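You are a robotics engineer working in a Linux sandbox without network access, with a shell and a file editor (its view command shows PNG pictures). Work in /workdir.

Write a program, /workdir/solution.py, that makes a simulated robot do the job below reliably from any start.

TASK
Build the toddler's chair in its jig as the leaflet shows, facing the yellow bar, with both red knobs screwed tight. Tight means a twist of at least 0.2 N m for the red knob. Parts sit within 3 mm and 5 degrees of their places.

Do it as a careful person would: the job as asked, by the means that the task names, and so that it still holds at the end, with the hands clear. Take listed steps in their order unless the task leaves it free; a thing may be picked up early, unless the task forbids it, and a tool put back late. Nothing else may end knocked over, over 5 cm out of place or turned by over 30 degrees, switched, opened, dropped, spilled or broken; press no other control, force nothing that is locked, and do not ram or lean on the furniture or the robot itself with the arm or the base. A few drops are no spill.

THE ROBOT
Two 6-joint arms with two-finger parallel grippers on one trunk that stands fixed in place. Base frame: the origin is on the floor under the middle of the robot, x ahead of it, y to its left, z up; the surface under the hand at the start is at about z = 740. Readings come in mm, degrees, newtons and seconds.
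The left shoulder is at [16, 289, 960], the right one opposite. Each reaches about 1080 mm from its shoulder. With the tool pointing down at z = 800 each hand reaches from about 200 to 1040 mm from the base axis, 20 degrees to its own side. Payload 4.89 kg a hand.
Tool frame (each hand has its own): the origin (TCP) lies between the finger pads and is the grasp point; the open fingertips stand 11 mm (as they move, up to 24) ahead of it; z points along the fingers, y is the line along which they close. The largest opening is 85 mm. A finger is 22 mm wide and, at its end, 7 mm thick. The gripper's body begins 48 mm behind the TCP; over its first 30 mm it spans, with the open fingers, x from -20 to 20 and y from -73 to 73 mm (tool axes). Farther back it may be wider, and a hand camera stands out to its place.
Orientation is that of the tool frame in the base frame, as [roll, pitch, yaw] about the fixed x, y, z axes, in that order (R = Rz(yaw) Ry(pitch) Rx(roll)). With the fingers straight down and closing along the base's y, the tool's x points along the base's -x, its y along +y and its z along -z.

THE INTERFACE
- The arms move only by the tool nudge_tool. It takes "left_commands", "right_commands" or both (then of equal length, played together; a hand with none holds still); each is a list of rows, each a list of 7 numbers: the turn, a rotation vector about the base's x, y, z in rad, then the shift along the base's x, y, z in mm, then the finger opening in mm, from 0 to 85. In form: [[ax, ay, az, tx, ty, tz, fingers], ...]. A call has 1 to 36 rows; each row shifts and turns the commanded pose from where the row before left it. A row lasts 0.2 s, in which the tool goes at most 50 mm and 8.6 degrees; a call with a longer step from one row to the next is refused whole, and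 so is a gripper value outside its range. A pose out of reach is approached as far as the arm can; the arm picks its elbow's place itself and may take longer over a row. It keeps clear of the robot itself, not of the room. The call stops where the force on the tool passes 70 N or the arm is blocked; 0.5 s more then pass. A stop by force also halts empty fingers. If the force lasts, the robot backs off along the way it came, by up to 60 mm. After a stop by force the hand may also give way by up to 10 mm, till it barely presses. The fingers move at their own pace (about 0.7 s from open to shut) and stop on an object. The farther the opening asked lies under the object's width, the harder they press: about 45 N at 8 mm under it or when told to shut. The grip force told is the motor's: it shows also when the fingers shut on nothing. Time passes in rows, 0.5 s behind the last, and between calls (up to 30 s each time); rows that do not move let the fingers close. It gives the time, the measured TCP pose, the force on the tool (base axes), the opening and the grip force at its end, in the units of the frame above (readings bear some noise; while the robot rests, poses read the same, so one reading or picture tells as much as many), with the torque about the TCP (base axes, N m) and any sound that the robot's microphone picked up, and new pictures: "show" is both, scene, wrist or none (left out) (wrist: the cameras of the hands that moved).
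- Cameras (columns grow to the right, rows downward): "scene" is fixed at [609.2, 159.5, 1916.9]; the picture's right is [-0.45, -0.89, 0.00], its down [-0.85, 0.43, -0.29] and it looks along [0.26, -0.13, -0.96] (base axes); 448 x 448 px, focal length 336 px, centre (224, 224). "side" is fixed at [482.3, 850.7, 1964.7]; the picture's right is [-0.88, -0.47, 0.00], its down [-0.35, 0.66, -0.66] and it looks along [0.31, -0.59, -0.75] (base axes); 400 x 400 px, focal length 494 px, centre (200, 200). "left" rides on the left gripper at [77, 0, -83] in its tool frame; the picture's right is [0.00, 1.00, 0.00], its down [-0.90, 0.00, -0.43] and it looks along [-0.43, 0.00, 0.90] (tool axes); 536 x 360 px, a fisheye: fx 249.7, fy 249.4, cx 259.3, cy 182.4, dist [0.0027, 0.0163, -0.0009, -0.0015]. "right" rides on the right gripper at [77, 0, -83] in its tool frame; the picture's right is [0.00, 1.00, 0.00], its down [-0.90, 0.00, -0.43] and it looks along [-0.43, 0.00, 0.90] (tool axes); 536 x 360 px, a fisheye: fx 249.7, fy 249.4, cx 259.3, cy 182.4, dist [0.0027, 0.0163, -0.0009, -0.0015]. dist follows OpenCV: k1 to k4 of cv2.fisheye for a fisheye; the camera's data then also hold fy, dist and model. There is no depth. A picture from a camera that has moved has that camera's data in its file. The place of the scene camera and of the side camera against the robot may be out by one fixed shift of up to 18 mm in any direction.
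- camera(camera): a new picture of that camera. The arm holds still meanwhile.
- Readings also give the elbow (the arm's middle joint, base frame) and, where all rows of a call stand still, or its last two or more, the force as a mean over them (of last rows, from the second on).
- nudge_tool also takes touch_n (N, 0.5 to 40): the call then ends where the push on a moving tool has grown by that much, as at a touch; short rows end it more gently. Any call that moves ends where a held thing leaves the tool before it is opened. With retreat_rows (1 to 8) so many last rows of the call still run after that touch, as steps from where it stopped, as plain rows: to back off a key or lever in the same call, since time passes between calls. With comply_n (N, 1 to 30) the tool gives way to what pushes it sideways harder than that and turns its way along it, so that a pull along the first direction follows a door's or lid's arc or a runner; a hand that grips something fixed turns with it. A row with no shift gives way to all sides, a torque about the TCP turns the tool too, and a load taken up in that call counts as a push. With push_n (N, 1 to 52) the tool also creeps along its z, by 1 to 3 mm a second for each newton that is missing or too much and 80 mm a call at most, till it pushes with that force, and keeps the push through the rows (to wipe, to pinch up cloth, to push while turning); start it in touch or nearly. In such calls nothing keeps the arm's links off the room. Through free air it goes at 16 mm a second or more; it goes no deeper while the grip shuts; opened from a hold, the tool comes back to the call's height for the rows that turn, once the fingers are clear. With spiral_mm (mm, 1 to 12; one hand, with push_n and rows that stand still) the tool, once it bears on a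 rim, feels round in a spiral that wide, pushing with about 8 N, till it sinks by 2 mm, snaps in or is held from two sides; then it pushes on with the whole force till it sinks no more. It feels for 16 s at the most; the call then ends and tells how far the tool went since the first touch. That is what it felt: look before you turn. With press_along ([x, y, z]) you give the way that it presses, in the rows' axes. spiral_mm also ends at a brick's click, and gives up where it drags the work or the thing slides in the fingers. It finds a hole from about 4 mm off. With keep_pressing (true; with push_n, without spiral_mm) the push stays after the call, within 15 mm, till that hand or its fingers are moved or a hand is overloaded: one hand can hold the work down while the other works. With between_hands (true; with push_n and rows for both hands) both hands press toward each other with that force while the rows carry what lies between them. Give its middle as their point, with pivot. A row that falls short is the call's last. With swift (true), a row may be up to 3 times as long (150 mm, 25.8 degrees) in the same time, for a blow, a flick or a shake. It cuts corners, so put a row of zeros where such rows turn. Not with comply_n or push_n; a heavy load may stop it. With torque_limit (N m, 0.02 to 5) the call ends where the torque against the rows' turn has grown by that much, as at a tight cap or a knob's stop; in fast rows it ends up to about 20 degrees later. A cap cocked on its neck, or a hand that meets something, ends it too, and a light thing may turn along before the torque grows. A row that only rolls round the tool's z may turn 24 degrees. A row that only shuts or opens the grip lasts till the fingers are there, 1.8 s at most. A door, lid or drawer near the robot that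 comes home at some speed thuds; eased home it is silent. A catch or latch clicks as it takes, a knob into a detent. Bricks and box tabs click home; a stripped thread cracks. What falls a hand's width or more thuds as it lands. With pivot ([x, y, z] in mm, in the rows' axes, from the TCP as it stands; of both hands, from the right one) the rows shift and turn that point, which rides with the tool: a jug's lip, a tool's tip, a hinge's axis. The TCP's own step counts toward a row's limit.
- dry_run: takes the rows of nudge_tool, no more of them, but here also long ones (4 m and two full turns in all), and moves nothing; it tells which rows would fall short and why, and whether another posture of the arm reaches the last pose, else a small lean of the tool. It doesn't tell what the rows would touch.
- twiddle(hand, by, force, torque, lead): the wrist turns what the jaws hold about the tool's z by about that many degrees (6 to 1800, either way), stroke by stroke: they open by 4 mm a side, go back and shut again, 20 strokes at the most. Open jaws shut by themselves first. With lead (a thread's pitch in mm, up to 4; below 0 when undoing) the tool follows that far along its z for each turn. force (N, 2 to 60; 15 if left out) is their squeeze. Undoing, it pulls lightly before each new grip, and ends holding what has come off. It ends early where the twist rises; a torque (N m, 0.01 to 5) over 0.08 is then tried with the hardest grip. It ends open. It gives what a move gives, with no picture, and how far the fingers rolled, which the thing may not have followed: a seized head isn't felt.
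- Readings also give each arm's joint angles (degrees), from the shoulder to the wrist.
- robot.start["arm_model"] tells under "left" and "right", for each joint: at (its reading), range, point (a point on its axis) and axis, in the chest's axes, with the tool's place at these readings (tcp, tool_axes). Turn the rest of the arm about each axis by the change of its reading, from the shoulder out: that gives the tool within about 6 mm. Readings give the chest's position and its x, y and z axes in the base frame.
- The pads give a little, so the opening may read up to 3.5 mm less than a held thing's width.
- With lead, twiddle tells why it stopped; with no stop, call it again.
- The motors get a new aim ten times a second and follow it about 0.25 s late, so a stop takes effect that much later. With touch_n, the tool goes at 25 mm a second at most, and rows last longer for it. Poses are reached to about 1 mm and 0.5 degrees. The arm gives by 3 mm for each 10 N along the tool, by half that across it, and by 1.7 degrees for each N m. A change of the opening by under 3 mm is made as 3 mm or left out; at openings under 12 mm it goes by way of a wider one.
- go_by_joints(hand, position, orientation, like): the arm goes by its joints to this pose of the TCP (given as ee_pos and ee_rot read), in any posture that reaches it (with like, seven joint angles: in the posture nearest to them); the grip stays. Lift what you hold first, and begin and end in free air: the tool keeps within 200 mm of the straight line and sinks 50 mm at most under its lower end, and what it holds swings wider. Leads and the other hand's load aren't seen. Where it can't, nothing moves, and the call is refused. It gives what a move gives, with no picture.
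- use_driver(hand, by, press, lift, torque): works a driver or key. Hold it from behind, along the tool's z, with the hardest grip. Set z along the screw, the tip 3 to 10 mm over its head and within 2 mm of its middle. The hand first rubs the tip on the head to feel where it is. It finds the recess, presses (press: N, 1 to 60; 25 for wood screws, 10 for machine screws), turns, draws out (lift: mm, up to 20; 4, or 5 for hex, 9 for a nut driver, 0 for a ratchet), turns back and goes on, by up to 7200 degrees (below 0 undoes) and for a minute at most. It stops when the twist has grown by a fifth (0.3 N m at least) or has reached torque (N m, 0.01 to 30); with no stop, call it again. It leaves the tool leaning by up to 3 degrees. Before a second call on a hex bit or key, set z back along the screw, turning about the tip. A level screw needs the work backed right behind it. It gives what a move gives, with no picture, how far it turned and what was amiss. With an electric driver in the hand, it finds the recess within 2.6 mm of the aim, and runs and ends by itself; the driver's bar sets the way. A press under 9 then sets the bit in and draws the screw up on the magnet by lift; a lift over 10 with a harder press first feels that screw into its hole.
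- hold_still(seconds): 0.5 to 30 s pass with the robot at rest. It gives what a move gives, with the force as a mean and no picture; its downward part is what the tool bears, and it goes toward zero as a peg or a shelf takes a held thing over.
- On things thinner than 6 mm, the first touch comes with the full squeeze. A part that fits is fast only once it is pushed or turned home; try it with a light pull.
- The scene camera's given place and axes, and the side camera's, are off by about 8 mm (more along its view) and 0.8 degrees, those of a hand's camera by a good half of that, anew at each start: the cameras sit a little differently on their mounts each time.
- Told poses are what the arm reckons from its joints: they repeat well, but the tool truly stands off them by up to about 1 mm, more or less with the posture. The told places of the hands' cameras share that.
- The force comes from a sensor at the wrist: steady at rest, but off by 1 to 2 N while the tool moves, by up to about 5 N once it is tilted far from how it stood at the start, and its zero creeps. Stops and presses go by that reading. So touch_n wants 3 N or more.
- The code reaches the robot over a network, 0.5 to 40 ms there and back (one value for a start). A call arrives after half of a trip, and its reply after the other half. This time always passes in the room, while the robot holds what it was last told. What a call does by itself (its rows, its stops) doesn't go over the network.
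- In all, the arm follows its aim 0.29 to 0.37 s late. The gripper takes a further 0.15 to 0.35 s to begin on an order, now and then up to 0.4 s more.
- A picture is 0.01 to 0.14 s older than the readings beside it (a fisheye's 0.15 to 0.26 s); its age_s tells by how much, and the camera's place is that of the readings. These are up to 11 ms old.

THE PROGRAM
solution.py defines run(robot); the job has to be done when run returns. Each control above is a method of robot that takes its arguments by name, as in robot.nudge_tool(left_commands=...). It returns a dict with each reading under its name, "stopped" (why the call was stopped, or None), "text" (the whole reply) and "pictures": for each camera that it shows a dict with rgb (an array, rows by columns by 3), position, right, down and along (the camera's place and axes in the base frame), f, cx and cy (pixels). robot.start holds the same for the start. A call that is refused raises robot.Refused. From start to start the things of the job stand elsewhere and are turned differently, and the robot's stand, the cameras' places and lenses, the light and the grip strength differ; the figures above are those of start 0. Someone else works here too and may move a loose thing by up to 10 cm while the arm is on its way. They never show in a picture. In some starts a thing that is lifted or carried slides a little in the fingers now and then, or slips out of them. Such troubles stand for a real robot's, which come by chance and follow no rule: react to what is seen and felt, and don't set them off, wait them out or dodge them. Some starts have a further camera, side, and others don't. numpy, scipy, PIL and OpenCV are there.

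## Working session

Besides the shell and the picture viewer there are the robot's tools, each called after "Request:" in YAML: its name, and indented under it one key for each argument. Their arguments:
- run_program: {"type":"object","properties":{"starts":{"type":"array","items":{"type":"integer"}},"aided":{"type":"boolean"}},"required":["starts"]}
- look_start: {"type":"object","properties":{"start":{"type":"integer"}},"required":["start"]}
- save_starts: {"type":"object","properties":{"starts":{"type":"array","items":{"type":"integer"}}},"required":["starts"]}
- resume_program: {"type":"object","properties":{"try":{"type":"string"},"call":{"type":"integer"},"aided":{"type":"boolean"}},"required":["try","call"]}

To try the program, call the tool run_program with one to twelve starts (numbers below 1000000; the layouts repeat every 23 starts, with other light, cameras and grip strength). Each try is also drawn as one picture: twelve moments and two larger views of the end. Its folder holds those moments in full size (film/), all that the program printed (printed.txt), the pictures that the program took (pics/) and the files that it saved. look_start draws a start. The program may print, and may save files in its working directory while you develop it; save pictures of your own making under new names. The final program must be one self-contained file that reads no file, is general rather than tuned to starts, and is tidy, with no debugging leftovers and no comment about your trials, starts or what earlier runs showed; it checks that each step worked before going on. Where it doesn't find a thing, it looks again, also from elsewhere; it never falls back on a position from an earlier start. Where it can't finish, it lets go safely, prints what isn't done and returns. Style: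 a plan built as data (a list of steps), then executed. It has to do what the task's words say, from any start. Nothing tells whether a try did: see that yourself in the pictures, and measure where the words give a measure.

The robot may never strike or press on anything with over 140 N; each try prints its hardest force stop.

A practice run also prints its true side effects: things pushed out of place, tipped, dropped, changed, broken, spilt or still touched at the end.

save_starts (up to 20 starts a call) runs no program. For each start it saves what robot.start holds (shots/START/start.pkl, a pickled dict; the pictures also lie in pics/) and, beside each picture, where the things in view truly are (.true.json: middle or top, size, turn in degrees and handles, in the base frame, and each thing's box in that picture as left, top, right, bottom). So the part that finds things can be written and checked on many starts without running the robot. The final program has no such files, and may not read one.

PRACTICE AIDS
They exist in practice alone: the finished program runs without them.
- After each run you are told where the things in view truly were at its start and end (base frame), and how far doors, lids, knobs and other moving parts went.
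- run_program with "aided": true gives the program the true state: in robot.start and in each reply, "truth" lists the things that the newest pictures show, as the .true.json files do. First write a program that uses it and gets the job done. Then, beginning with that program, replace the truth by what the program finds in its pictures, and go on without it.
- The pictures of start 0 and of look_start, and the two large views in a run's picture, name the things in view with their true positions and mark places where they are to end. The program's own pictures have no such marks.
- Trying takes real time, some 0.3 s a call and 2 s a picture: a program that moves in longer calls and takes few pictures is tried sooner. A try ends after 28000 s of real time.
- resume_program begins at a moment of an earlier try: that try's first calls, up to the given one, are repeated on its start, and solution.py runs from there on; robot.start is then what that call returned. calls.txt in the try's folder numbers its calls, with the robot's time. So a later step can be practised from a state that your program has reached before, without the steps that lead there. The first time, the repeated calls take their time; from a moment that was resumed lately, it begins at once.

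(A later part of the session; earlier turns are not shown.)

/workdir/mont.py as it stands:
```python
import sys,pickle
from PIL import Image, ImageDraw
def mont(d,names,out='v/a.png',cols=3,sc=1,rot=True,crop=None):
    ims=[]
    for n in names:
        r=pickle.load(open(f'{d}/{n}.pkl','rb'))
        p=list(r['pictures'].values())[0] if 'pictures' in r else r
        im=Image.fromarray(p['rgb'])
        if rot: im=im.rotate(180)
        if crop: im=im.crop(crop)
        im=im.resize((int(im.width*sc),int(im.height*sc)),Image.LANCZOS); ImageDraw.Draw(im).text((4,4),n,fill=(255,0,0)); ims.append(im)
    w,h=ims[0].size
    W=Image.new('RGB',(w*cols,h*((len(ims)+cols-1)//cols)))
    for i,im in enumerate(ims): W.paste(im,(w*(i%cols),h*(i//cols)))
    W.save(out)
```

Request:
run_program:
  starts: [0]
  aided: true

```text
start 0: the program ran to its end; ended at 55 s after 49 calls; force stops 0; side effects: none; picture: runs/005_start0/film.png
truly, at the start (base frame, mm): turned chair leg middle [844.0, -168.0, 823.0], turned -90.0 degrees; turned chair leg middle [844.0, -234.0, 823.0], turned -90.0 degrees; turned chair leg middle [844.0, -300.0, 823.0], turned -90.0 degrees; turned chair leg middle [844.0, -366.0, 823.0], turned -90.0 degrees; bored side stretcher middle [659.0, -227.0, 748.0], turned -60.0 degrees; bored side stretcher middle [662.0, -388.0, 748.0], turned -20.0 degrees; notched cross stretcher middle [1027.0, 189.0, 748.0], turned -75.0 degrees; bored chair seat middle [790.0, 290.0, 770.0], turned -90.0 degrees; square back post middle [916.0, -168.0, 852.0], turned -90.0 degrees; square back post middle [916.0, -234.0, 852.0], turned -90.0 degrees; round back spindle middle [916.0, -305.0, 837.0], turned -90.0 degrees; round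 back spindle middle [916.0, -367.0, 837.0], turned -90.0 degrees; round back spindle middle [916.0, -429.0, 837.0], turned -90.0 degrees; thick top rail middle [944.0, 200.0, 757.0], turned -83.0 degrees; red knob middle [828.0, -443.0, 774.0], turned -89.0 degrees; red knob middle [784.0, -432.0, 774.0], turned -90.0 degrees
truly, at the end (base frame, mm): turned chair leg middle [844.0, -168.0, 823.0], turned -90.0 degrees; turned chair leg middle [844.0, -234.0, 823.0], turned -90.0 degrees; turned chair leg middle [844.0, -300.0, 823.0], turned -90.0 degrees; turned chair leg middle [844.0, -366.0, 823.0], turned -90.0 degrees; bored side stretcher middle [659.0, -227.0, 748.0], turned -60.0 degrees; bored side stretcher middle [662.0, -388.0, 748.0], turned -20.0 degrees; notched cross stretcher middle [1027.0, 189.0, 748.0], turned -75.0 degrees; bored chair seat middle [790.0, 290.0, 770.0], turned -90.0 degrees; square back post middle [916.0, -168.0, 852.0], turned -90.0 degrees; square back post middle [916.0, -234.0, 852.0], turned -90.0 degrees; round back spindle middle [916.0, -305.0, 837.0], turned -90.0 degrees; round back spindle middle [916.0, -367.0, 837.0], turned -90.0 degrees; round back spindle middle [916.0, -429.0, 837.0], turned -90.0 degrees; thick top rail middle [944.0, 200.0, 757.0], turned -83.0 degrees; red knob middle [828.0, -443.0, 774.0], turned -89.0 degrees; red knob middle [784.0, -432.0, 774.0], turned -90.0 degrees
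9.9] F [-0.3, 0.8, 1.2] gap 85.2 J [-4.1, 43.0, 0.0, 132.7, 225.8, 86.5, -2.7] None t 23.4
left go [640. 290. 900.] -> [638.5, 312.4, 901.2] [179.9, 0.4, 179.9] F [0.4, 0.7, -0.3] gap 85.2 J [-2.6, 20.0, 0.0, 103.6, 124.0, 90.0, -2.7] None t 25.5
left go [820.   0. 880.] -> [814.4, 29.2, 882.2] [-179.9, -14.4, 179.9] F [0.3, 0.3, 0.1] gap 85.2 J [17.1, 75.3, 0.0, 4.0, 65.5, 85.7, 16.5] None t 28.9
left go [760.  80. 810.] -> [754.0, 108.0, 810.7] [-179.9, -14.4, 179.9] F [-0.5, -0.2, 0.5] gap 85.2 J [13.0, 53.7, 0.0, 57.5, 97.2, 86.7, 12.5] None t 31.3
left go [ 760.   80. 1000.] -> [754.2, 107.9, 1001.4] [180.0, 0.6, 180.0] F [-0.3, -0.5, -0.3] gap 85.2 J [14.1, 37.6, 0.0, 60.4, 98.5, 90.1, 14.1] None t 33.1
left go [ 600.  400. 1050.] -> [593.8, 427.8, 1051.0] [-179.8, 0.7, 180.0] F [-0.1, -0.2, 0.5] gap 85.2 J [-15.5, 4.4, 0.0, 99.2, 104.2, 89.6, -15.6] None t 35.7
right go [ 680. -227.  830.] -> [679.6, -227.3, 829.5] [-179.9, -15.3, 179.9] F [0.5, 1.0, -0.6] gap 85.2 J [4.9, 38.6, 0.0, 82.5, 105.9, 88.8, 4.8] None t 38.1
right go [ 740. -270.  880.] -> [739.9, -270.7, 880.1] [179.9, 29.9, 179.9] F [-1.0, -0.5, 0.1] gap 85.2 J [1.5, 29.8, 0.0, 107.6, 167.3, 90.6, 1.4] None t 40.0
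right go [ 770. -200.  850.] -> [769.7, -200.2, 849.8] [179.8, 59.7, 179.9] F [-0.7, -0.2, 1.6] gap 85.2 J [9.4, 48.2, 0.0, 107.4, 215.0, 98.0, 4.9] None t 41.7
right go [ 770. -270.  830.] -> [769.5, -270.4, 830.0] [179.7, 59.7, 179.9] F [-1.1, 0.4, 1.0] gap 85.2 J [1.7, 49.6, 0.0, 110.9, 220.3, 91.2, 0.9] None t 42.7
right go [ 740. -430.  830.] -> [739.1, -430.5, 829.6] [179.9, 40.0, 180.0] F [-1.0, -0.6, 0.7] gap 85.2 J [-16.0, 36.3, 0.0, 116.9, 192.1, 79.7, -12.4] None t 44.4
right go [ 740. -430. 1010.] -> [739.2, -430.6, 1009.8] [-180.0, 0.1, -179.9] F [0.2, -0.3, -0.4] gap 85.2 J [-12.3, 25.7, 0.0, 77.8, 103.6, 90.0, -12.4] None t 46.1
right go [ 920. -270. 1010.] -> [871.7, -311.4, 1009.2] [-179.8, -11.1, -179.9] F [0.4, 0.4, -0.9] gap 85.2 J [-1.7, 65.7, 0.0, 4.7, 59.3, 90.5, -1.7] None t 48.3
right go [ 920. -200.  990.] -> [870.5, -241.5, 988.0] [179.9, -10.6, -179.9] F [0.2, 0.0, -0.8] gap 85.2 J [2.9, 66.8, 0.0, 5.9, 62.1, 89.3, 2.7] None t 49.9
right go [ 880. -200.  990.] -> [833.0, -241.4, 989.6] [179.8, 53.8, 179.6] F [-1.3, 0.2, 0.9] gap 85.2 J [4.4, 34.0, 0.0, 97.6, 185.4, 93.7, 2.8] None t 52.5
right go [ 880. -400. 1000.] -> [832.7, -441.5, 999.8] [-180.0, 3.7, -179.9] F [0.0, 0.0, -0.3] gap 85.2 J [-11.8, 37.5, 0.0, 61.7, 102.8, 89.2, -11.9] None t 54.5
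```

```bash
cd /workdir; head -c 2500 runs/005_start0/printed.txt; python3 -c "
from mont import *
mont('runs/005_start0',['a0','a1','a2','a3'],'v/a.png',2,1.8)
mont('runs/005_start0',['s0','s1','s2','s3','s4','j0','j1','t0','r0'],'v/b.png',3,1.15)
mont('runs/005_start0',['r1','r2','r3','r4','r6','r7'],'v/c.png',2,1.6)
"
```

```text
left go [ 700.  300. 1100.] -> [699.8, 299.6, 1100.2] [-179.8, 0.0, -180.0] F [-0.4, 0.1, 0.2] gap 85.2 J [-1.3, 20.0, 0.0, 72.5, 92.5, 89.8, -1.3] None t 2.1
left go [ 950.  360. 1020.] -> [949.8, 359.8, 1020.7] [-179.9, 24.8, -179.9] F [-0.8, 0.0, 1.1] gap 85.2 J [-5.4, 45.2, 0.0, 53.9, 123.7, 87.6, -4.9] None t 4.1
left go [1090.  330.  960.] -> [1089.5, 329.6, 959.9] [179.8, 35.0, 179.9] F [-0.6, 1.0, 0.1] gap 85.2 J [-2.8, 76.5, 0.0, 7.4, 118.9, 88.5, -2.4] None t 5.8
left go [1120.  400.  960.] -> [1119.6, 399.9, 960.9] [-179.7, 44.8, -179.8] F [-0.9, 0.5, 1.4] gap 85.2 J [-7.4, 78.6, 0.0, 8.8, 131.9, 84.7, -5.1] None t 6.8
left go [1120.  300.  960.] -> [1117.7, 321.9, 960.1] [179.7, 45.1, 179.7] F [-0.8, 0.5, 1.5] gap 85.2 J [-2.3, 82.4, 0.0, 1.1, 128.6, 88.5, -1.8] None t 8.1
left go [1080.  270.  860.] -> [1077.6, 292.2, 860.0] [-179.8, 35.4, -180.0] F [-0.6, 0.6, 0.8] gap 85.2 J [-0.5, 74.6, 0.0, 26.1, 136.1, 89.6, -0.3] None t 9.4
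left go [1080.  480.  860.] -> [1077.8, 502.1, 860.0] [-179.8, 35.3, -180.0] F [-0.5, 0.2, 1.4] gap 85.2 J [-14.1, 72.9, 0.0, 29.4, 136.7, 81.7, -11.6] None t 11.3
left go [900. 290. 950.] -> [898.0, 312.9, 951.0] [179.8, 0.4, 179.9] F [0.0, 0.3, -0.7] gap 85.2 J [-1.8, 53.3, 0.0, 39.8, 93.5, 90.2, -1.9] None t 13.4
left go [850. 290. 880.] -> [848.3, 312.5, 880.8] [-179.9, -14.8, 179.9] F [0.3, -0.4, 0.2] gap 85.2 J [-1.8, 57.9, 0.0, 38.7, 81.9, 90.4, -1.9] None t 14.6
left go [880. 380. 820.] -> [877.6, 403.3, 820.5] [-179.8, -14.9, 179.9] F [-0.4, 0.0, 0.0] gap 85.2 J [-7.7, 65.1, 0.0, 33.6, 83.9, 91.8, -7.6] None t 16.0
left go [880. 200. 820.] -> [878.5, 223.5, 820.2] [-179.9, -14.9, 179.9] F [-0.1, 0.3, 0.0] gap 85.2 J [4.0, 71.7, 0.0, 20.2, 77.2, 88.9, 3.7] None t 18.6
left go [740. 200. 830.] -> [738.5, 222.5, 830.3] [-179.9, -14.9, 179.9] F [0.4, 0.5, 0.0] gap 85.2 J [4.8, 45.6, 0.0, 69.8, 100.5, 88.7, 4.5] None t 20.9
left go [640. 290. 800.] -> [637.8, 312.3, 801.7] [-179.7, 50.2, 179.9] F [-0.3, 0.8, 1.2] gap 85.2 J [-4.1, 43.0, 0.0, 132.7, 225.8, 86.5, -2.7] None t 23.4
left go [640. 290. 900.] -> [638.5, 312.4, 901.2] [179.9, 0.4, 179.9] F [0.4, 0.7, -0.3] gap 85.2 J [-2.6, 20.0, 0.0, 103.6, 124.0, 90.0, -2.7] None t 25.5
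left go [820.   0. 880.] -> [814.4, 29.2, 882.2] [-179.9, -14.4, 179.9] F [0.3, 0.3, 0.1] gap 85.2 J [17.1, 75.3, 0.0, 4.0, 65.5, 85.7, 16.5] None t 28.9
left go [760.  80. 810.] -> [754.0, 108.0, 810.7] [-179.9, -14.4, 179.9] F [-0.5, -0.2, 0.5] gap 85.2 J [13.0, 53.7, 0.0, 57.5, 97.2,
```

View /workdir/v/a.png

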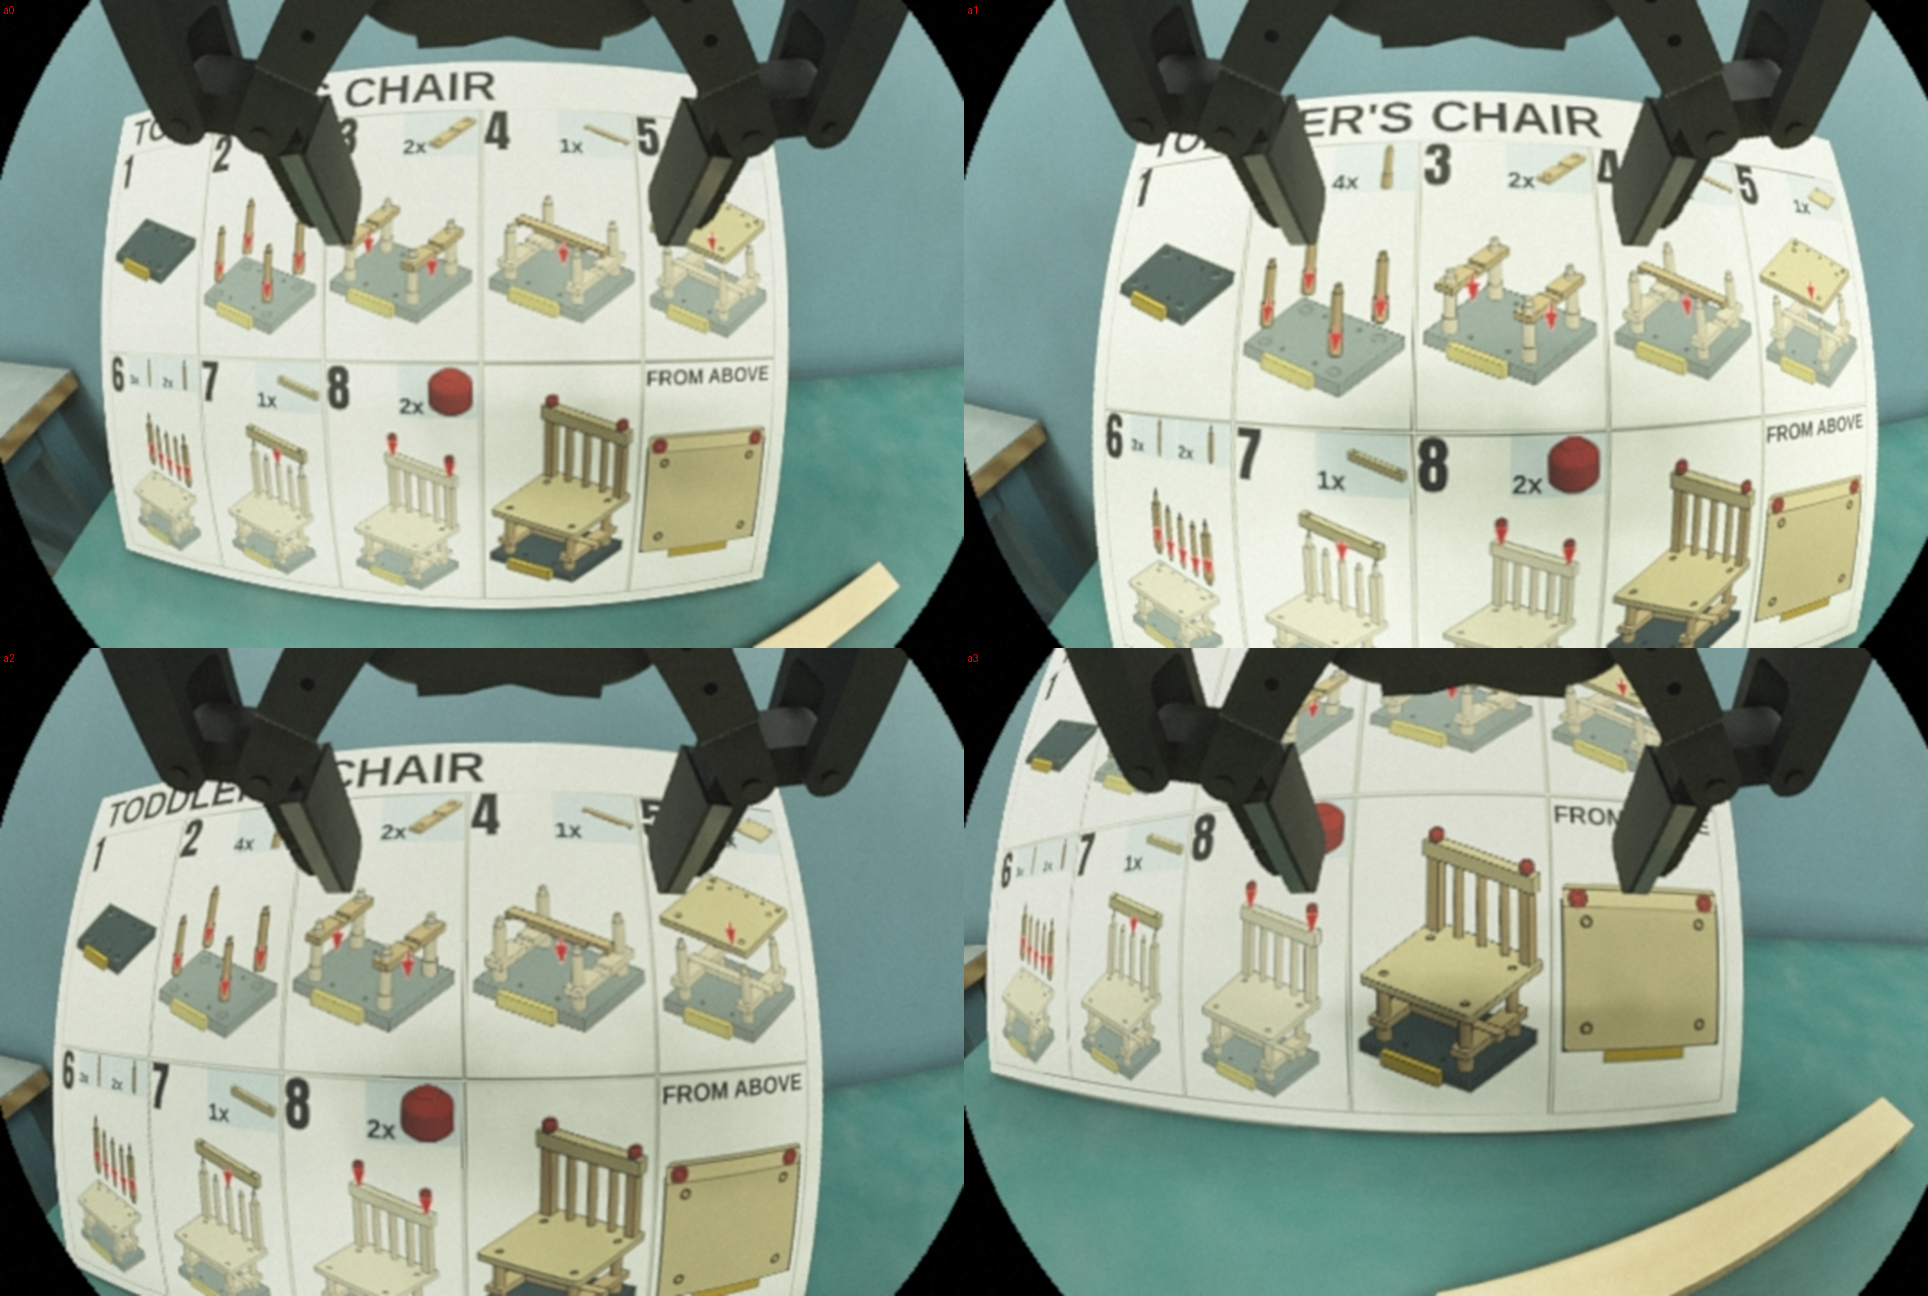

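View /workdir/v/b.png

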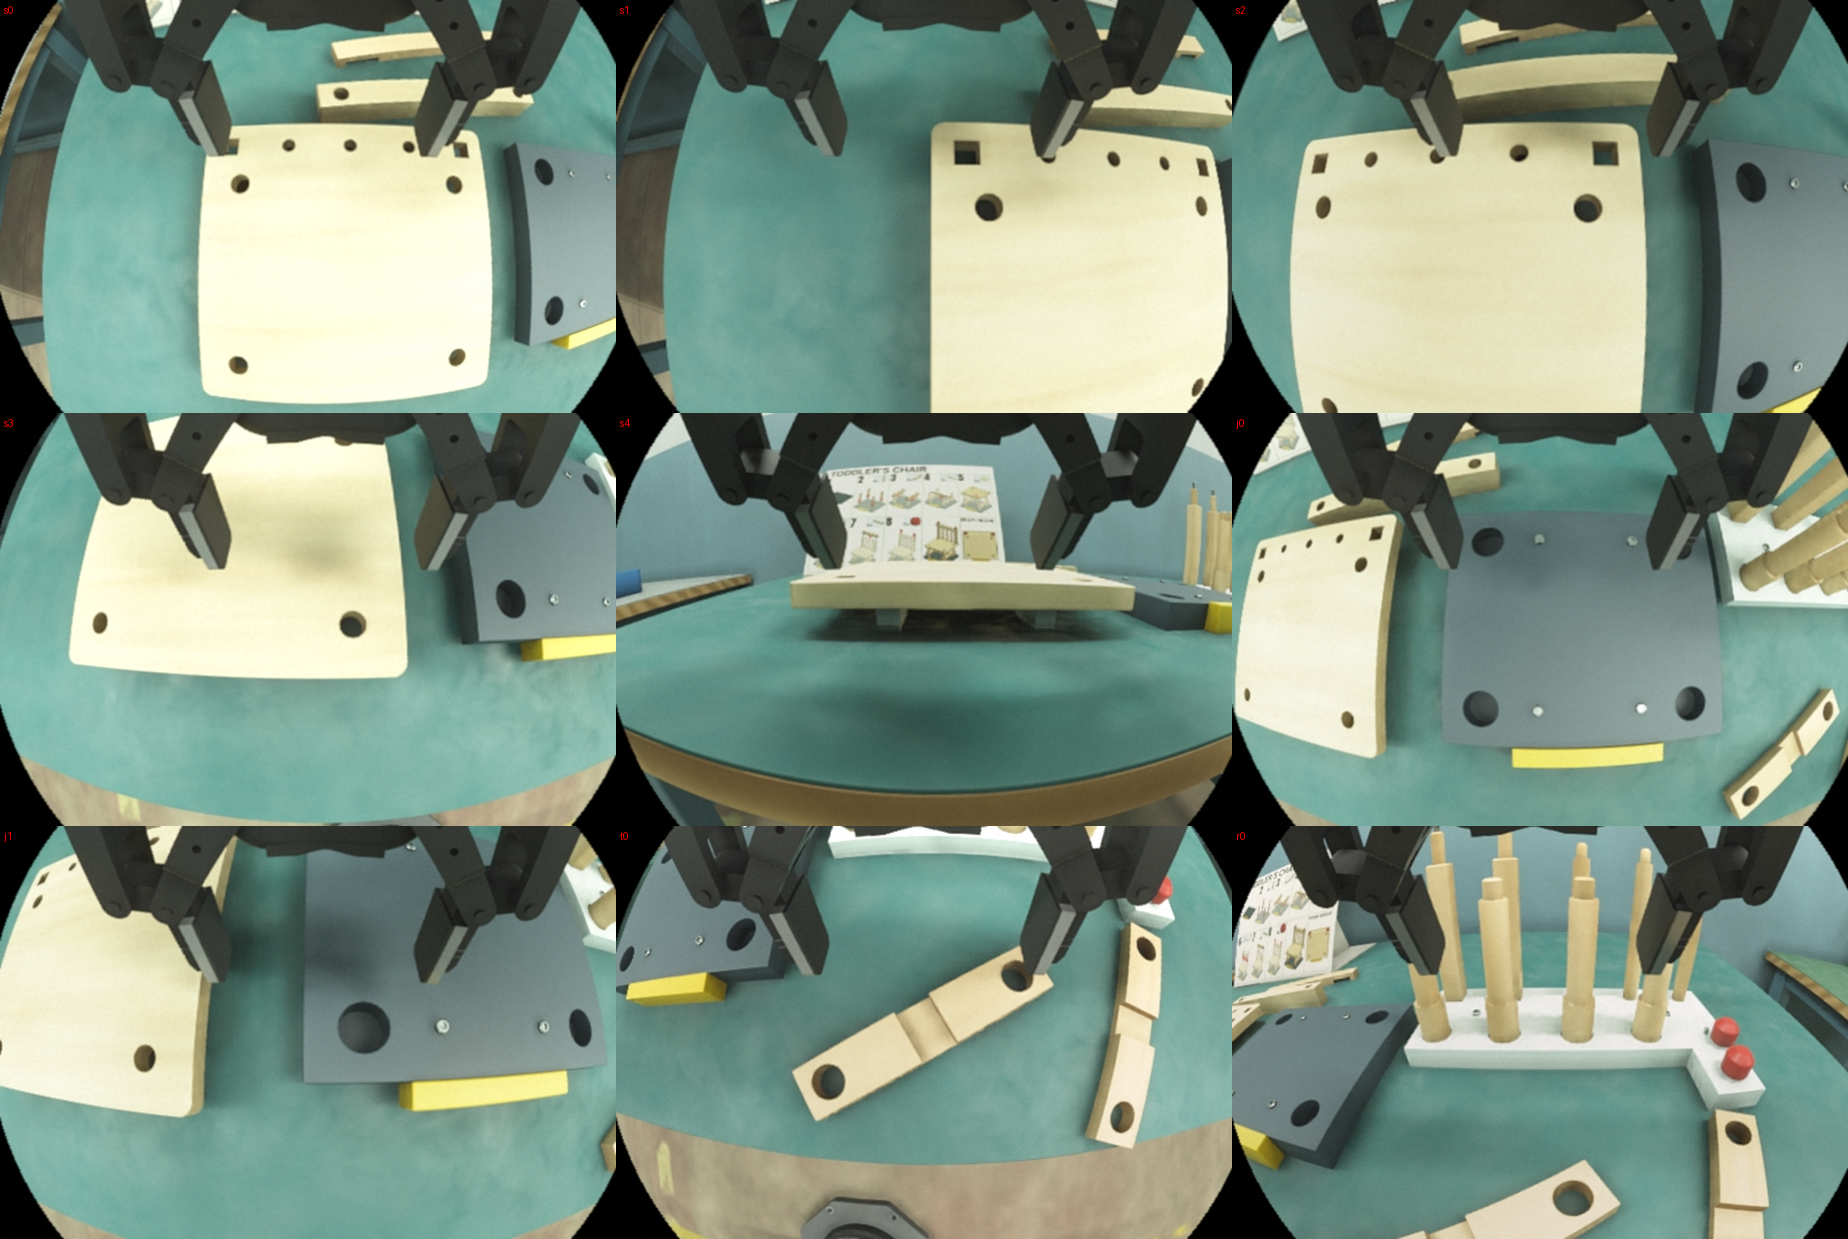

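View /workdir/v/c.png

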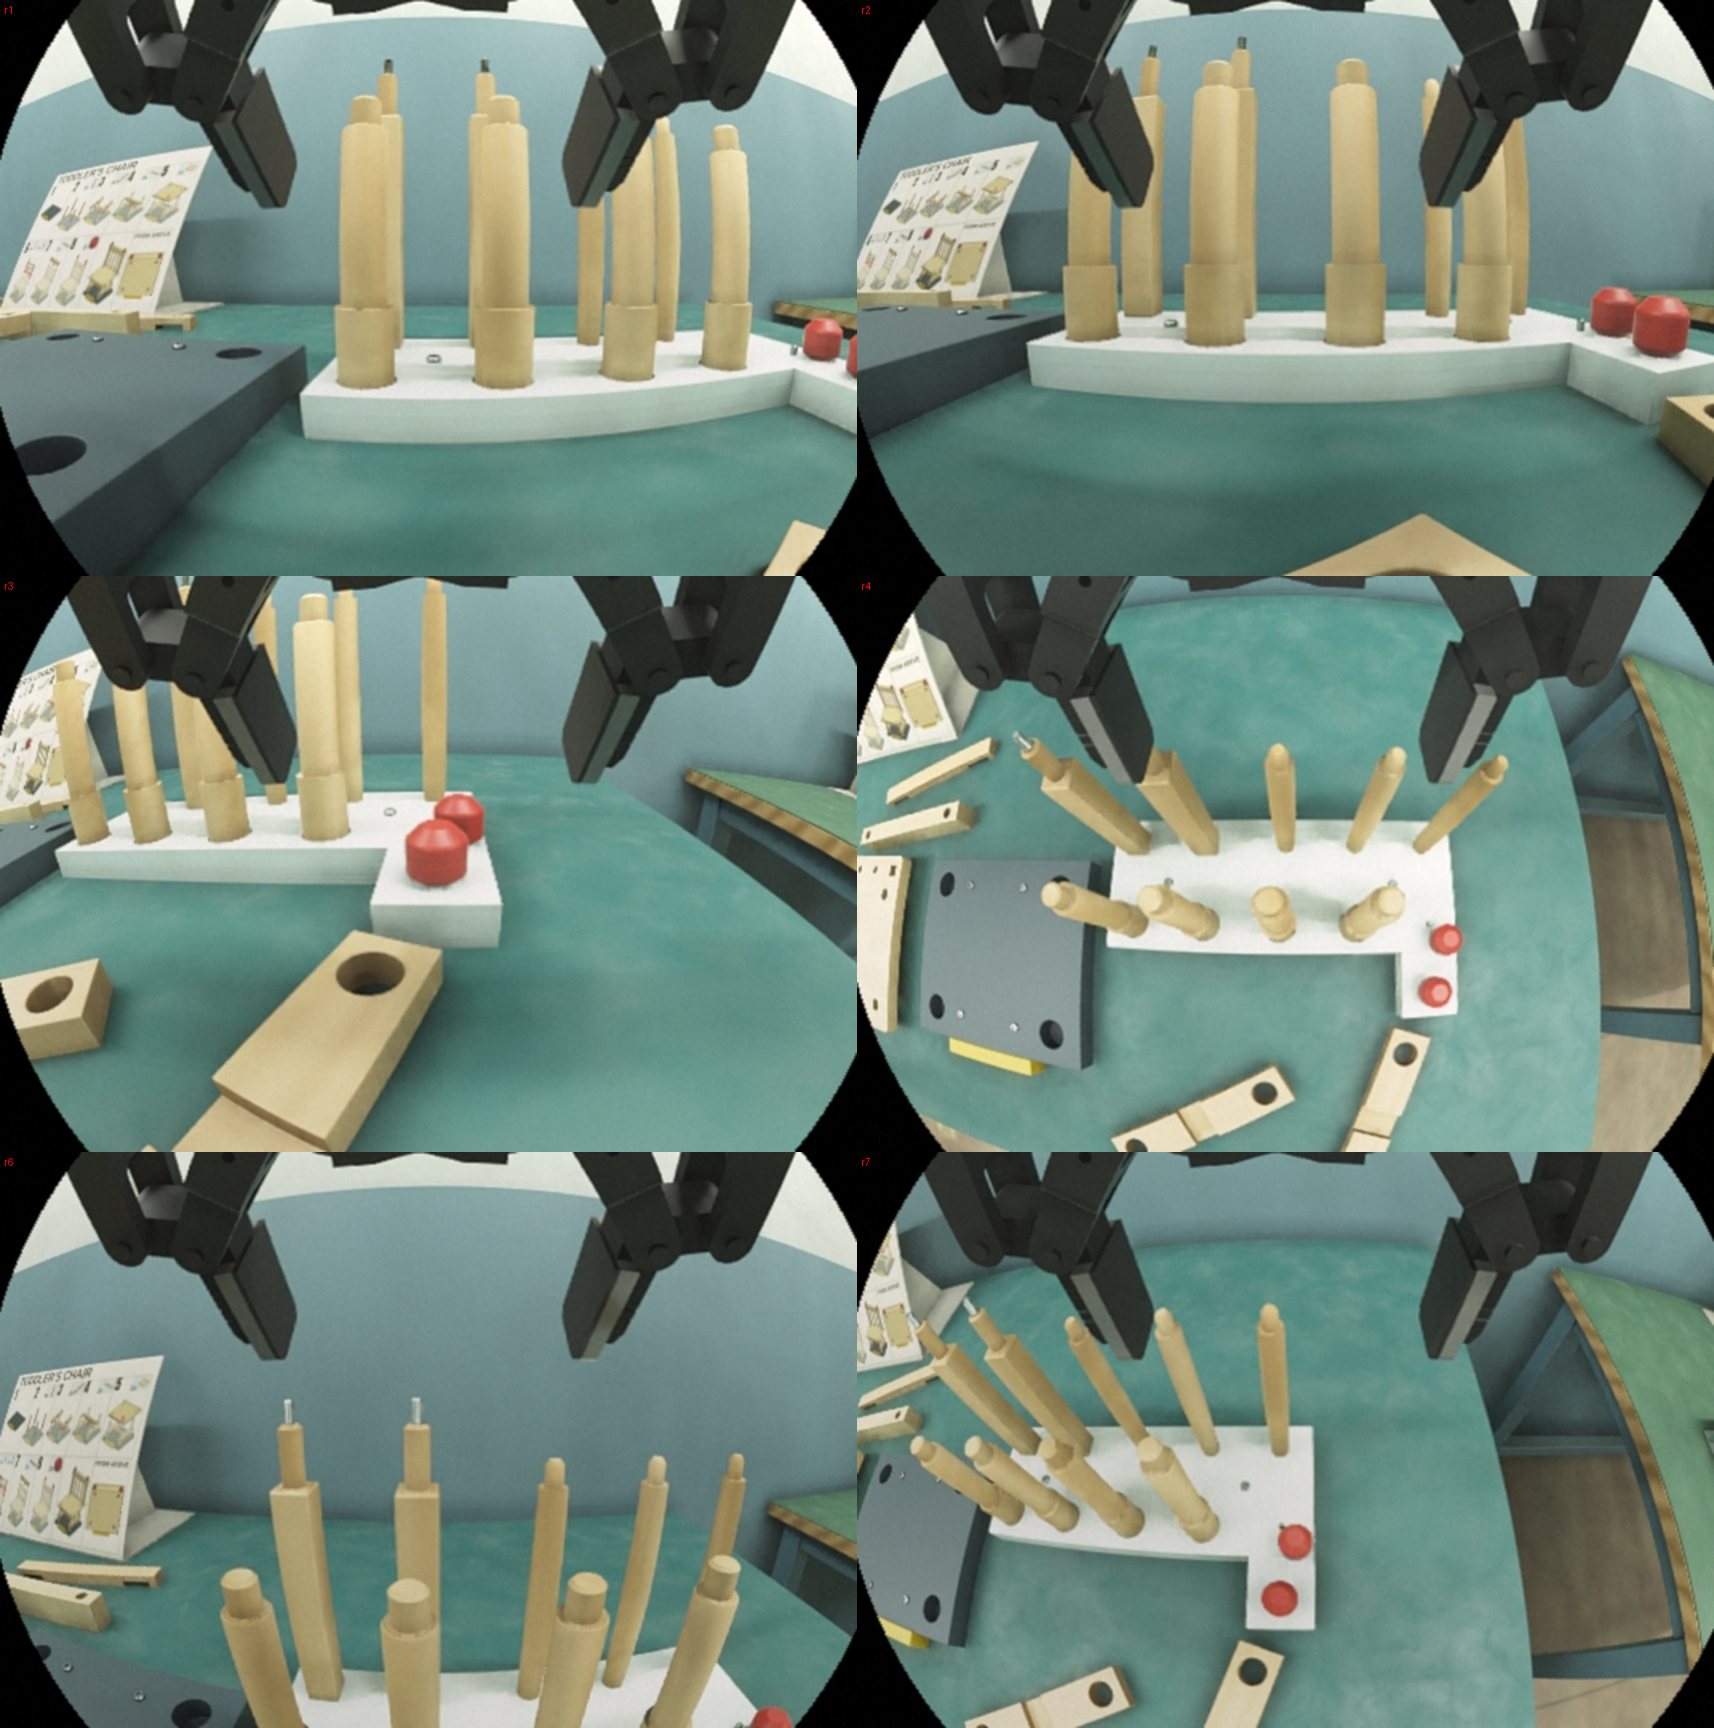

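```bash
cd /workdir; cat > dev.py <<'E'
import numpy as np, pickle, cv2, json
from PIL import Image, ImageDraw
def load(path):
    r=pickle.load(open(path,'rb'))
    return list(r['pictures'].values())[0] if 'pictures' in r else r
def proj(p,X,C=None,R=None):
    C=np.array(p['position']) if C is None else C
    R=np.array([p['right'],p['down'],p['along']]) if R is None else R
    q=(X-C)@R.T
    if 'dist' in p:
        r=np.hypot(q[...,0],q[...,1])+1e-9; th=np.arctan2(r,q[...,2]); k=p['dist']; t2=th*th
        d=th*(1+t2*(k[0]+t2*(k[1]+t2*(k[2]+t2*k[3]))))/r
        return np.stack([p['f']*d*q[...,0]+p['cx'],p['fy']*d*q[...,1]+p['cy']],-1)
    return np.stack([p['f']*q[...,0]/q[...,2]+p['cx'],p['f']*q[...,1]/q[...,2]+p['cy']],-1)
def ortho(p,o,u,v,ur,vr,sc,grid=10,**k):
    # plane o+a*u+b*v ; a to the right, b up
    a=np.arange(ur[0],ur[1],1/sc); b=np.arange(vr[1],vr[0],-1/sc)
    X=np.array(o)+a[None,:,None]*np.array(u)+b[:,None,None]*np.array(v)
    uv=proj(p,X,**k).astype(np.float32)
    im=Image.fromarray(cv2.remap(p['rgb'],uv[...,0],uv[...,1],cv2.INTER_CUBIC)); d=ImageDraw.Draw(im,'RGBA')
    if grid:
        for t in range(int(np.ceil(ur[0]/grid))*grid,int(ur[1]),grid):
            d.line([((t-ur[0])*sc,0),((t-ur[0])*sc,im.height)],fill=(255,0,255,70)); 
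            if t%(2*grid)==0: d.text(((t-ur[0])*sc,0),str(t),fill=(255,0,0))
        for t in range(int(np.ceil(vr[0]/grid))*grid,int(vr[1]),grid):
            d.line([(0,(vr[1]-t)*sc),(im.width,(vr[1]-t)*sc)],fill=(255,0,255,70)); 
            if t%(2*grid)==0: d.text((0,(vr[1]-t)*sc),str(t),fill=(255,0,0))
    return im
def tile(ims,cols,out='v/a.png'):
    w=max(i.width for i in ims); h=max(i.height for i in ims)
    W=Image.new('RGB',(w*cols,h*((len(ims)+cols-1)//cols)))
    for i,im in enumerate(ims): W.paste(im,(w*(i%cols),h*(i//cols)))
    W.save(out)
E
python3 -c "
from dev import *
D='runs/005_start0/'
ims=[ortho(load(D+'s0.pkl'),[790,290,778],[0,-1,0],[1,0,0],(-135,135),(-135,135),3),
ortho(load(D+'j0.pkl'),[790,0,766],[0,-1,0],[1,0,0],(-135,135),(-135,135),3),
ortho(load(D+'r7.pkl'),[880,-330,762],[0,-1,0],[1,0,0],(-135,135),(-135,135),3),
ortho(load(D+'r2.pkl'),[844,-270,740],[0,-1,0],[0,0,1],(-135,135),(-20,250),3)]
tile(ims,2)
"
```

```text
(no output)
```

View /workdir/v/a.png

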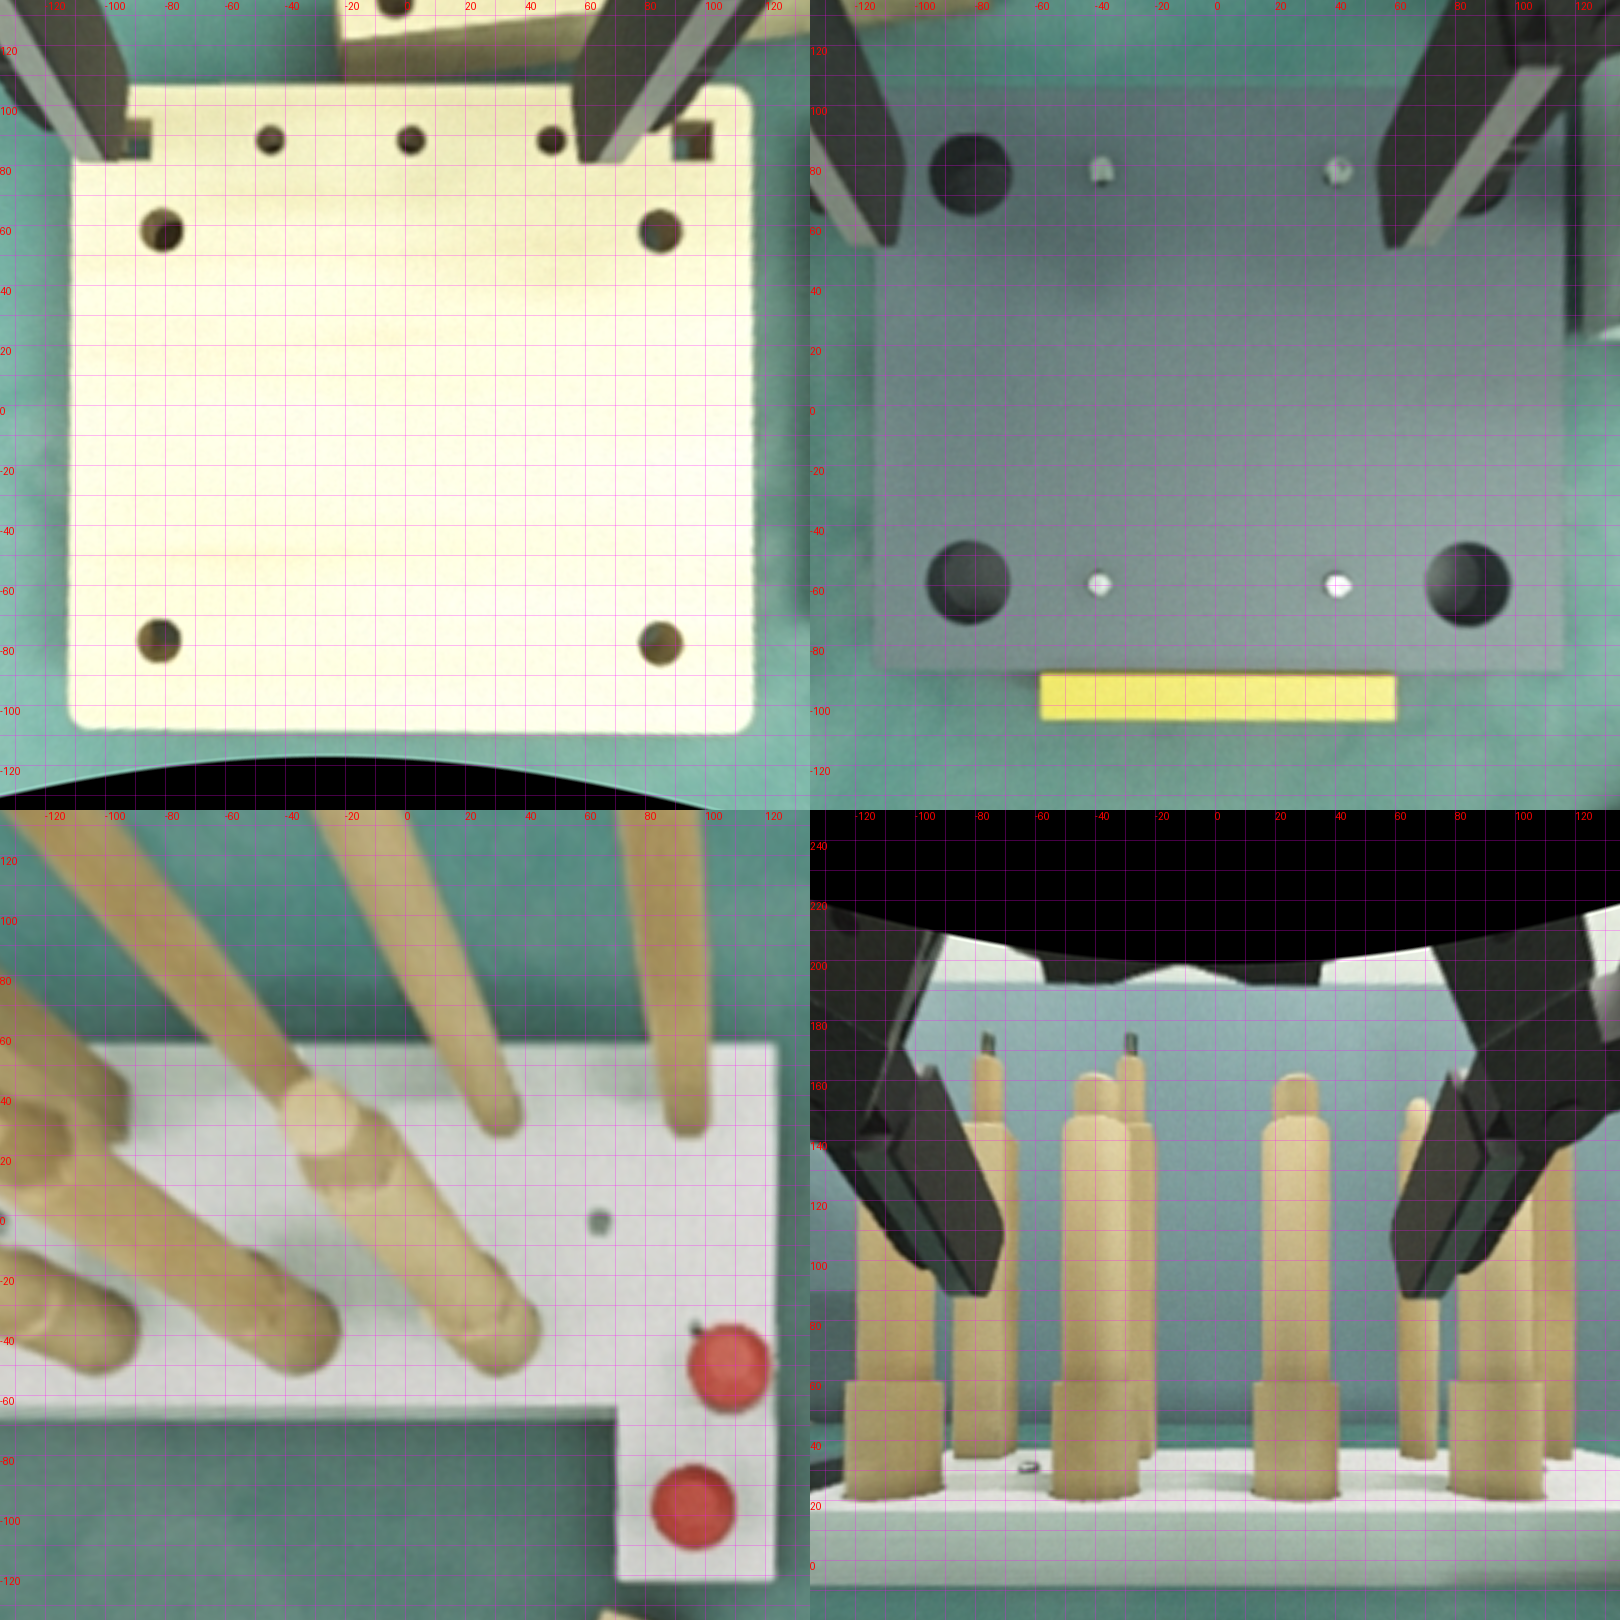

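```bash
cd /workdir; cat > base.py <<'E'
import numpy as np, pickle, math
from scipy.spatial.transform import Rotation as Rot
def rpy(a): return Rot.from_euler('xyz',a,degrees=True).as_matrix()
def rz(a): return Rot.from_euler('z',a,degrees=True).as_matrix()
def ry(a): return Rot.from_euler('y',a,degrees=True).as_matrix()
def rx(a): return Rot.from_euler('x',a,degrees=True).as_matrix()
def tool(az=0,tilt=0,roll=0):
    # fingers lean towards azimuth az by tilt; camera behind/below at roll 0
    return rz(az)@ry(-tilt)@np.diag([-1.,1,-1])@rz(roll)
class B:
    def __init__(s,robot):
        s.r=robot; s.last=robot.start; s.n=0
        s.g={h:85. for h in ('left','right')}
    def p(s,h): return np.array(s.last[h+'_ee_pos'],float)
    def R(s,h): return rpy(s.last[h+'_ee_rot'])
    def rep(s,h,tag=''):
        L=s.last
        print(h,tag,L[h+'_ee_pos'],L[h+'_ee_rot'],'F',L[h+'_contact_force'],'T',L[h+'_ft_torque'],'gap',L[h+'_finger_gap'],L[h+'_finger_force'],L['stopped'],'t',L['time'],{k:v for k,v in L.items() if 'sound' in k or 'hear' in k})
    def rows(s,h,rows,tag='rows',**kw):
        rows=[[float(x) for x in r] for r in rows]
        for i in range(0,len(rows),36):
            s.last=s.r.nudge_tool(**{h+'_commands':rows[i:i+36]},**kw)
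        s.rep(h,tag); return s.last
    def go(s,h,p,R=None,g=None,step=40,**kw):
        p=np.array(p,float); R=s.R(h) if R is None else R
        if g is not None: s.g[h]=g
        rv=Rot.from_matrix(R@s.R(h).T).as_rotvec(); d=p-s.p(h)
        n=max(1,int(math.ceil(max(np.linalg.norm(d)/step,np.degrees(np.linalg.norm(rv))/8))))
        return s.rows(h,[[*(rv/n),*(d/n),s.g[h]]]*n,'go%s'%p.round(1),**kw)
    def by(s,h,d,n=1,**kw):
        return s.rows(h,[[0,0,0,*(np.array(d)/n),s.g[h]]]*n,'by%s'%list(d),**kw)
    def grip(s,h,g):
        s.g[h]=g; return s.rows(h,[[0]*6+[g]],'grip%s'%g)
    def shot(s,c,name):
        r=s.r.camera(camera=c)
        r['state']={k:v for k,v in s.last.items() if k not in('pictures','truth')}
        pickle.dump(r,open(name+'.pkl','wb'))
        return r
    def truth(s,key):
        r=s.r.camera(camera='scene')
        for t in r['truth']:
            if key in t['name']: print('   TRUE',t['name'],t['centre'],t['yaw'],t['tilt'],t['foot_top_z'])
E
cat base.py > solution.py; cat >> solution.py <<'E'
def run(robot):
    b=B(robot)
    # gripper views: right hand looks at left hand
    b.go('left',[650,100,1000],tool(0,0))
    b.go('right',[650,-130,1040],tool(90,65,0))
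    b.shot('right','g0')
    b.go('left',[650,100,1000],tool(-90,0)); b.shot('right','g1')
    b.go('left',[650,100,1000],tool(0,0))
    b.go('left',[650,100,1000],tool(90,0)); b.shot('right','g2')
    for g in (60,40,25,0):
        b.grip('left',g); b.shot('right','g2_%d'%g); b.shot('left','f%d'%g)
    b.grip('left',85); b.shot('left','f85')
    b.go('left',[650,100,900],tool(90,0)); b.shot('right','g3')
    b.go('left',[650,100,900],tool(0,0)); b.shot('right','g4')
    b.go('left',[650,200,880],tool(0,0)); b.shot('right','g5')
    b.go('right',[600,-450,1050],tool(0,0))
    # jig + seat from many poses
    k=0
    for p,az,ti in [([790,0,860],0,0),([800,0,860],40,10),([800,0,860],-50,10),([760,0,850],-20,35),([780,40,850],-70,30),([790,0,920],-90,0),([840,20,820],-20,0),
                    ([810,290,880],0,-5),([810,290,880],60,5),([810,290,880],-60,5),([760,290,860],0,30),([880,290,830],0,0),([790,460,800],-70,50),([640,350,790],0,55),([640,200,790],0,55),([640,60,790],0,55)]:
        if k==12: b.go('left',[790,460,900],tool(0,0))
        if k==13: b.go('left',[640,400,900],tool(0,30))
        b.go('left',p,tool(az,ti)); b.go('left',p,tool(az,ti)); b.shot('left','L%d'%k); k+=1
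    b.go('left',[640,60,950],tool(0,30))
    b.go('left',[900,200,900],tool(0,25))
    for p,az,ti in [([960,200,830],5,25),([930,150,830],5,45),([1000,200,800],15,35),([980,120,800],15,45)]:
        b.go('left',p,tool(az,ti)); b.shot('left','L%d'%k); k+=1
    b.go('left',[900,200,950],tool(0,25))
    b.go('left',[600,450,1050],tool(0,0))
    k=0
    for p,az,ti in [([790,0,860],0,0),([780,0,860],60,15),([780,0,860],-30,15),([740,0,850],20,35),([680,-227,820],30,0),([660,-227,820],-60,0),([640,-240,790],30,40),([740,-200,850],0,55),([740,-350,850],0,55),([750,-430,810],0,45),([780,-440,830],0,0),([760,-400,1000],0,30),([860,-200,980],0,45),([860,-360,960],0,45),([870,-270,1000],0,0)]:
        b.go('right',p,tool(az,ti)); b.shot('right','R%d'%k); k+=1
E
```

```text
(no output)
```

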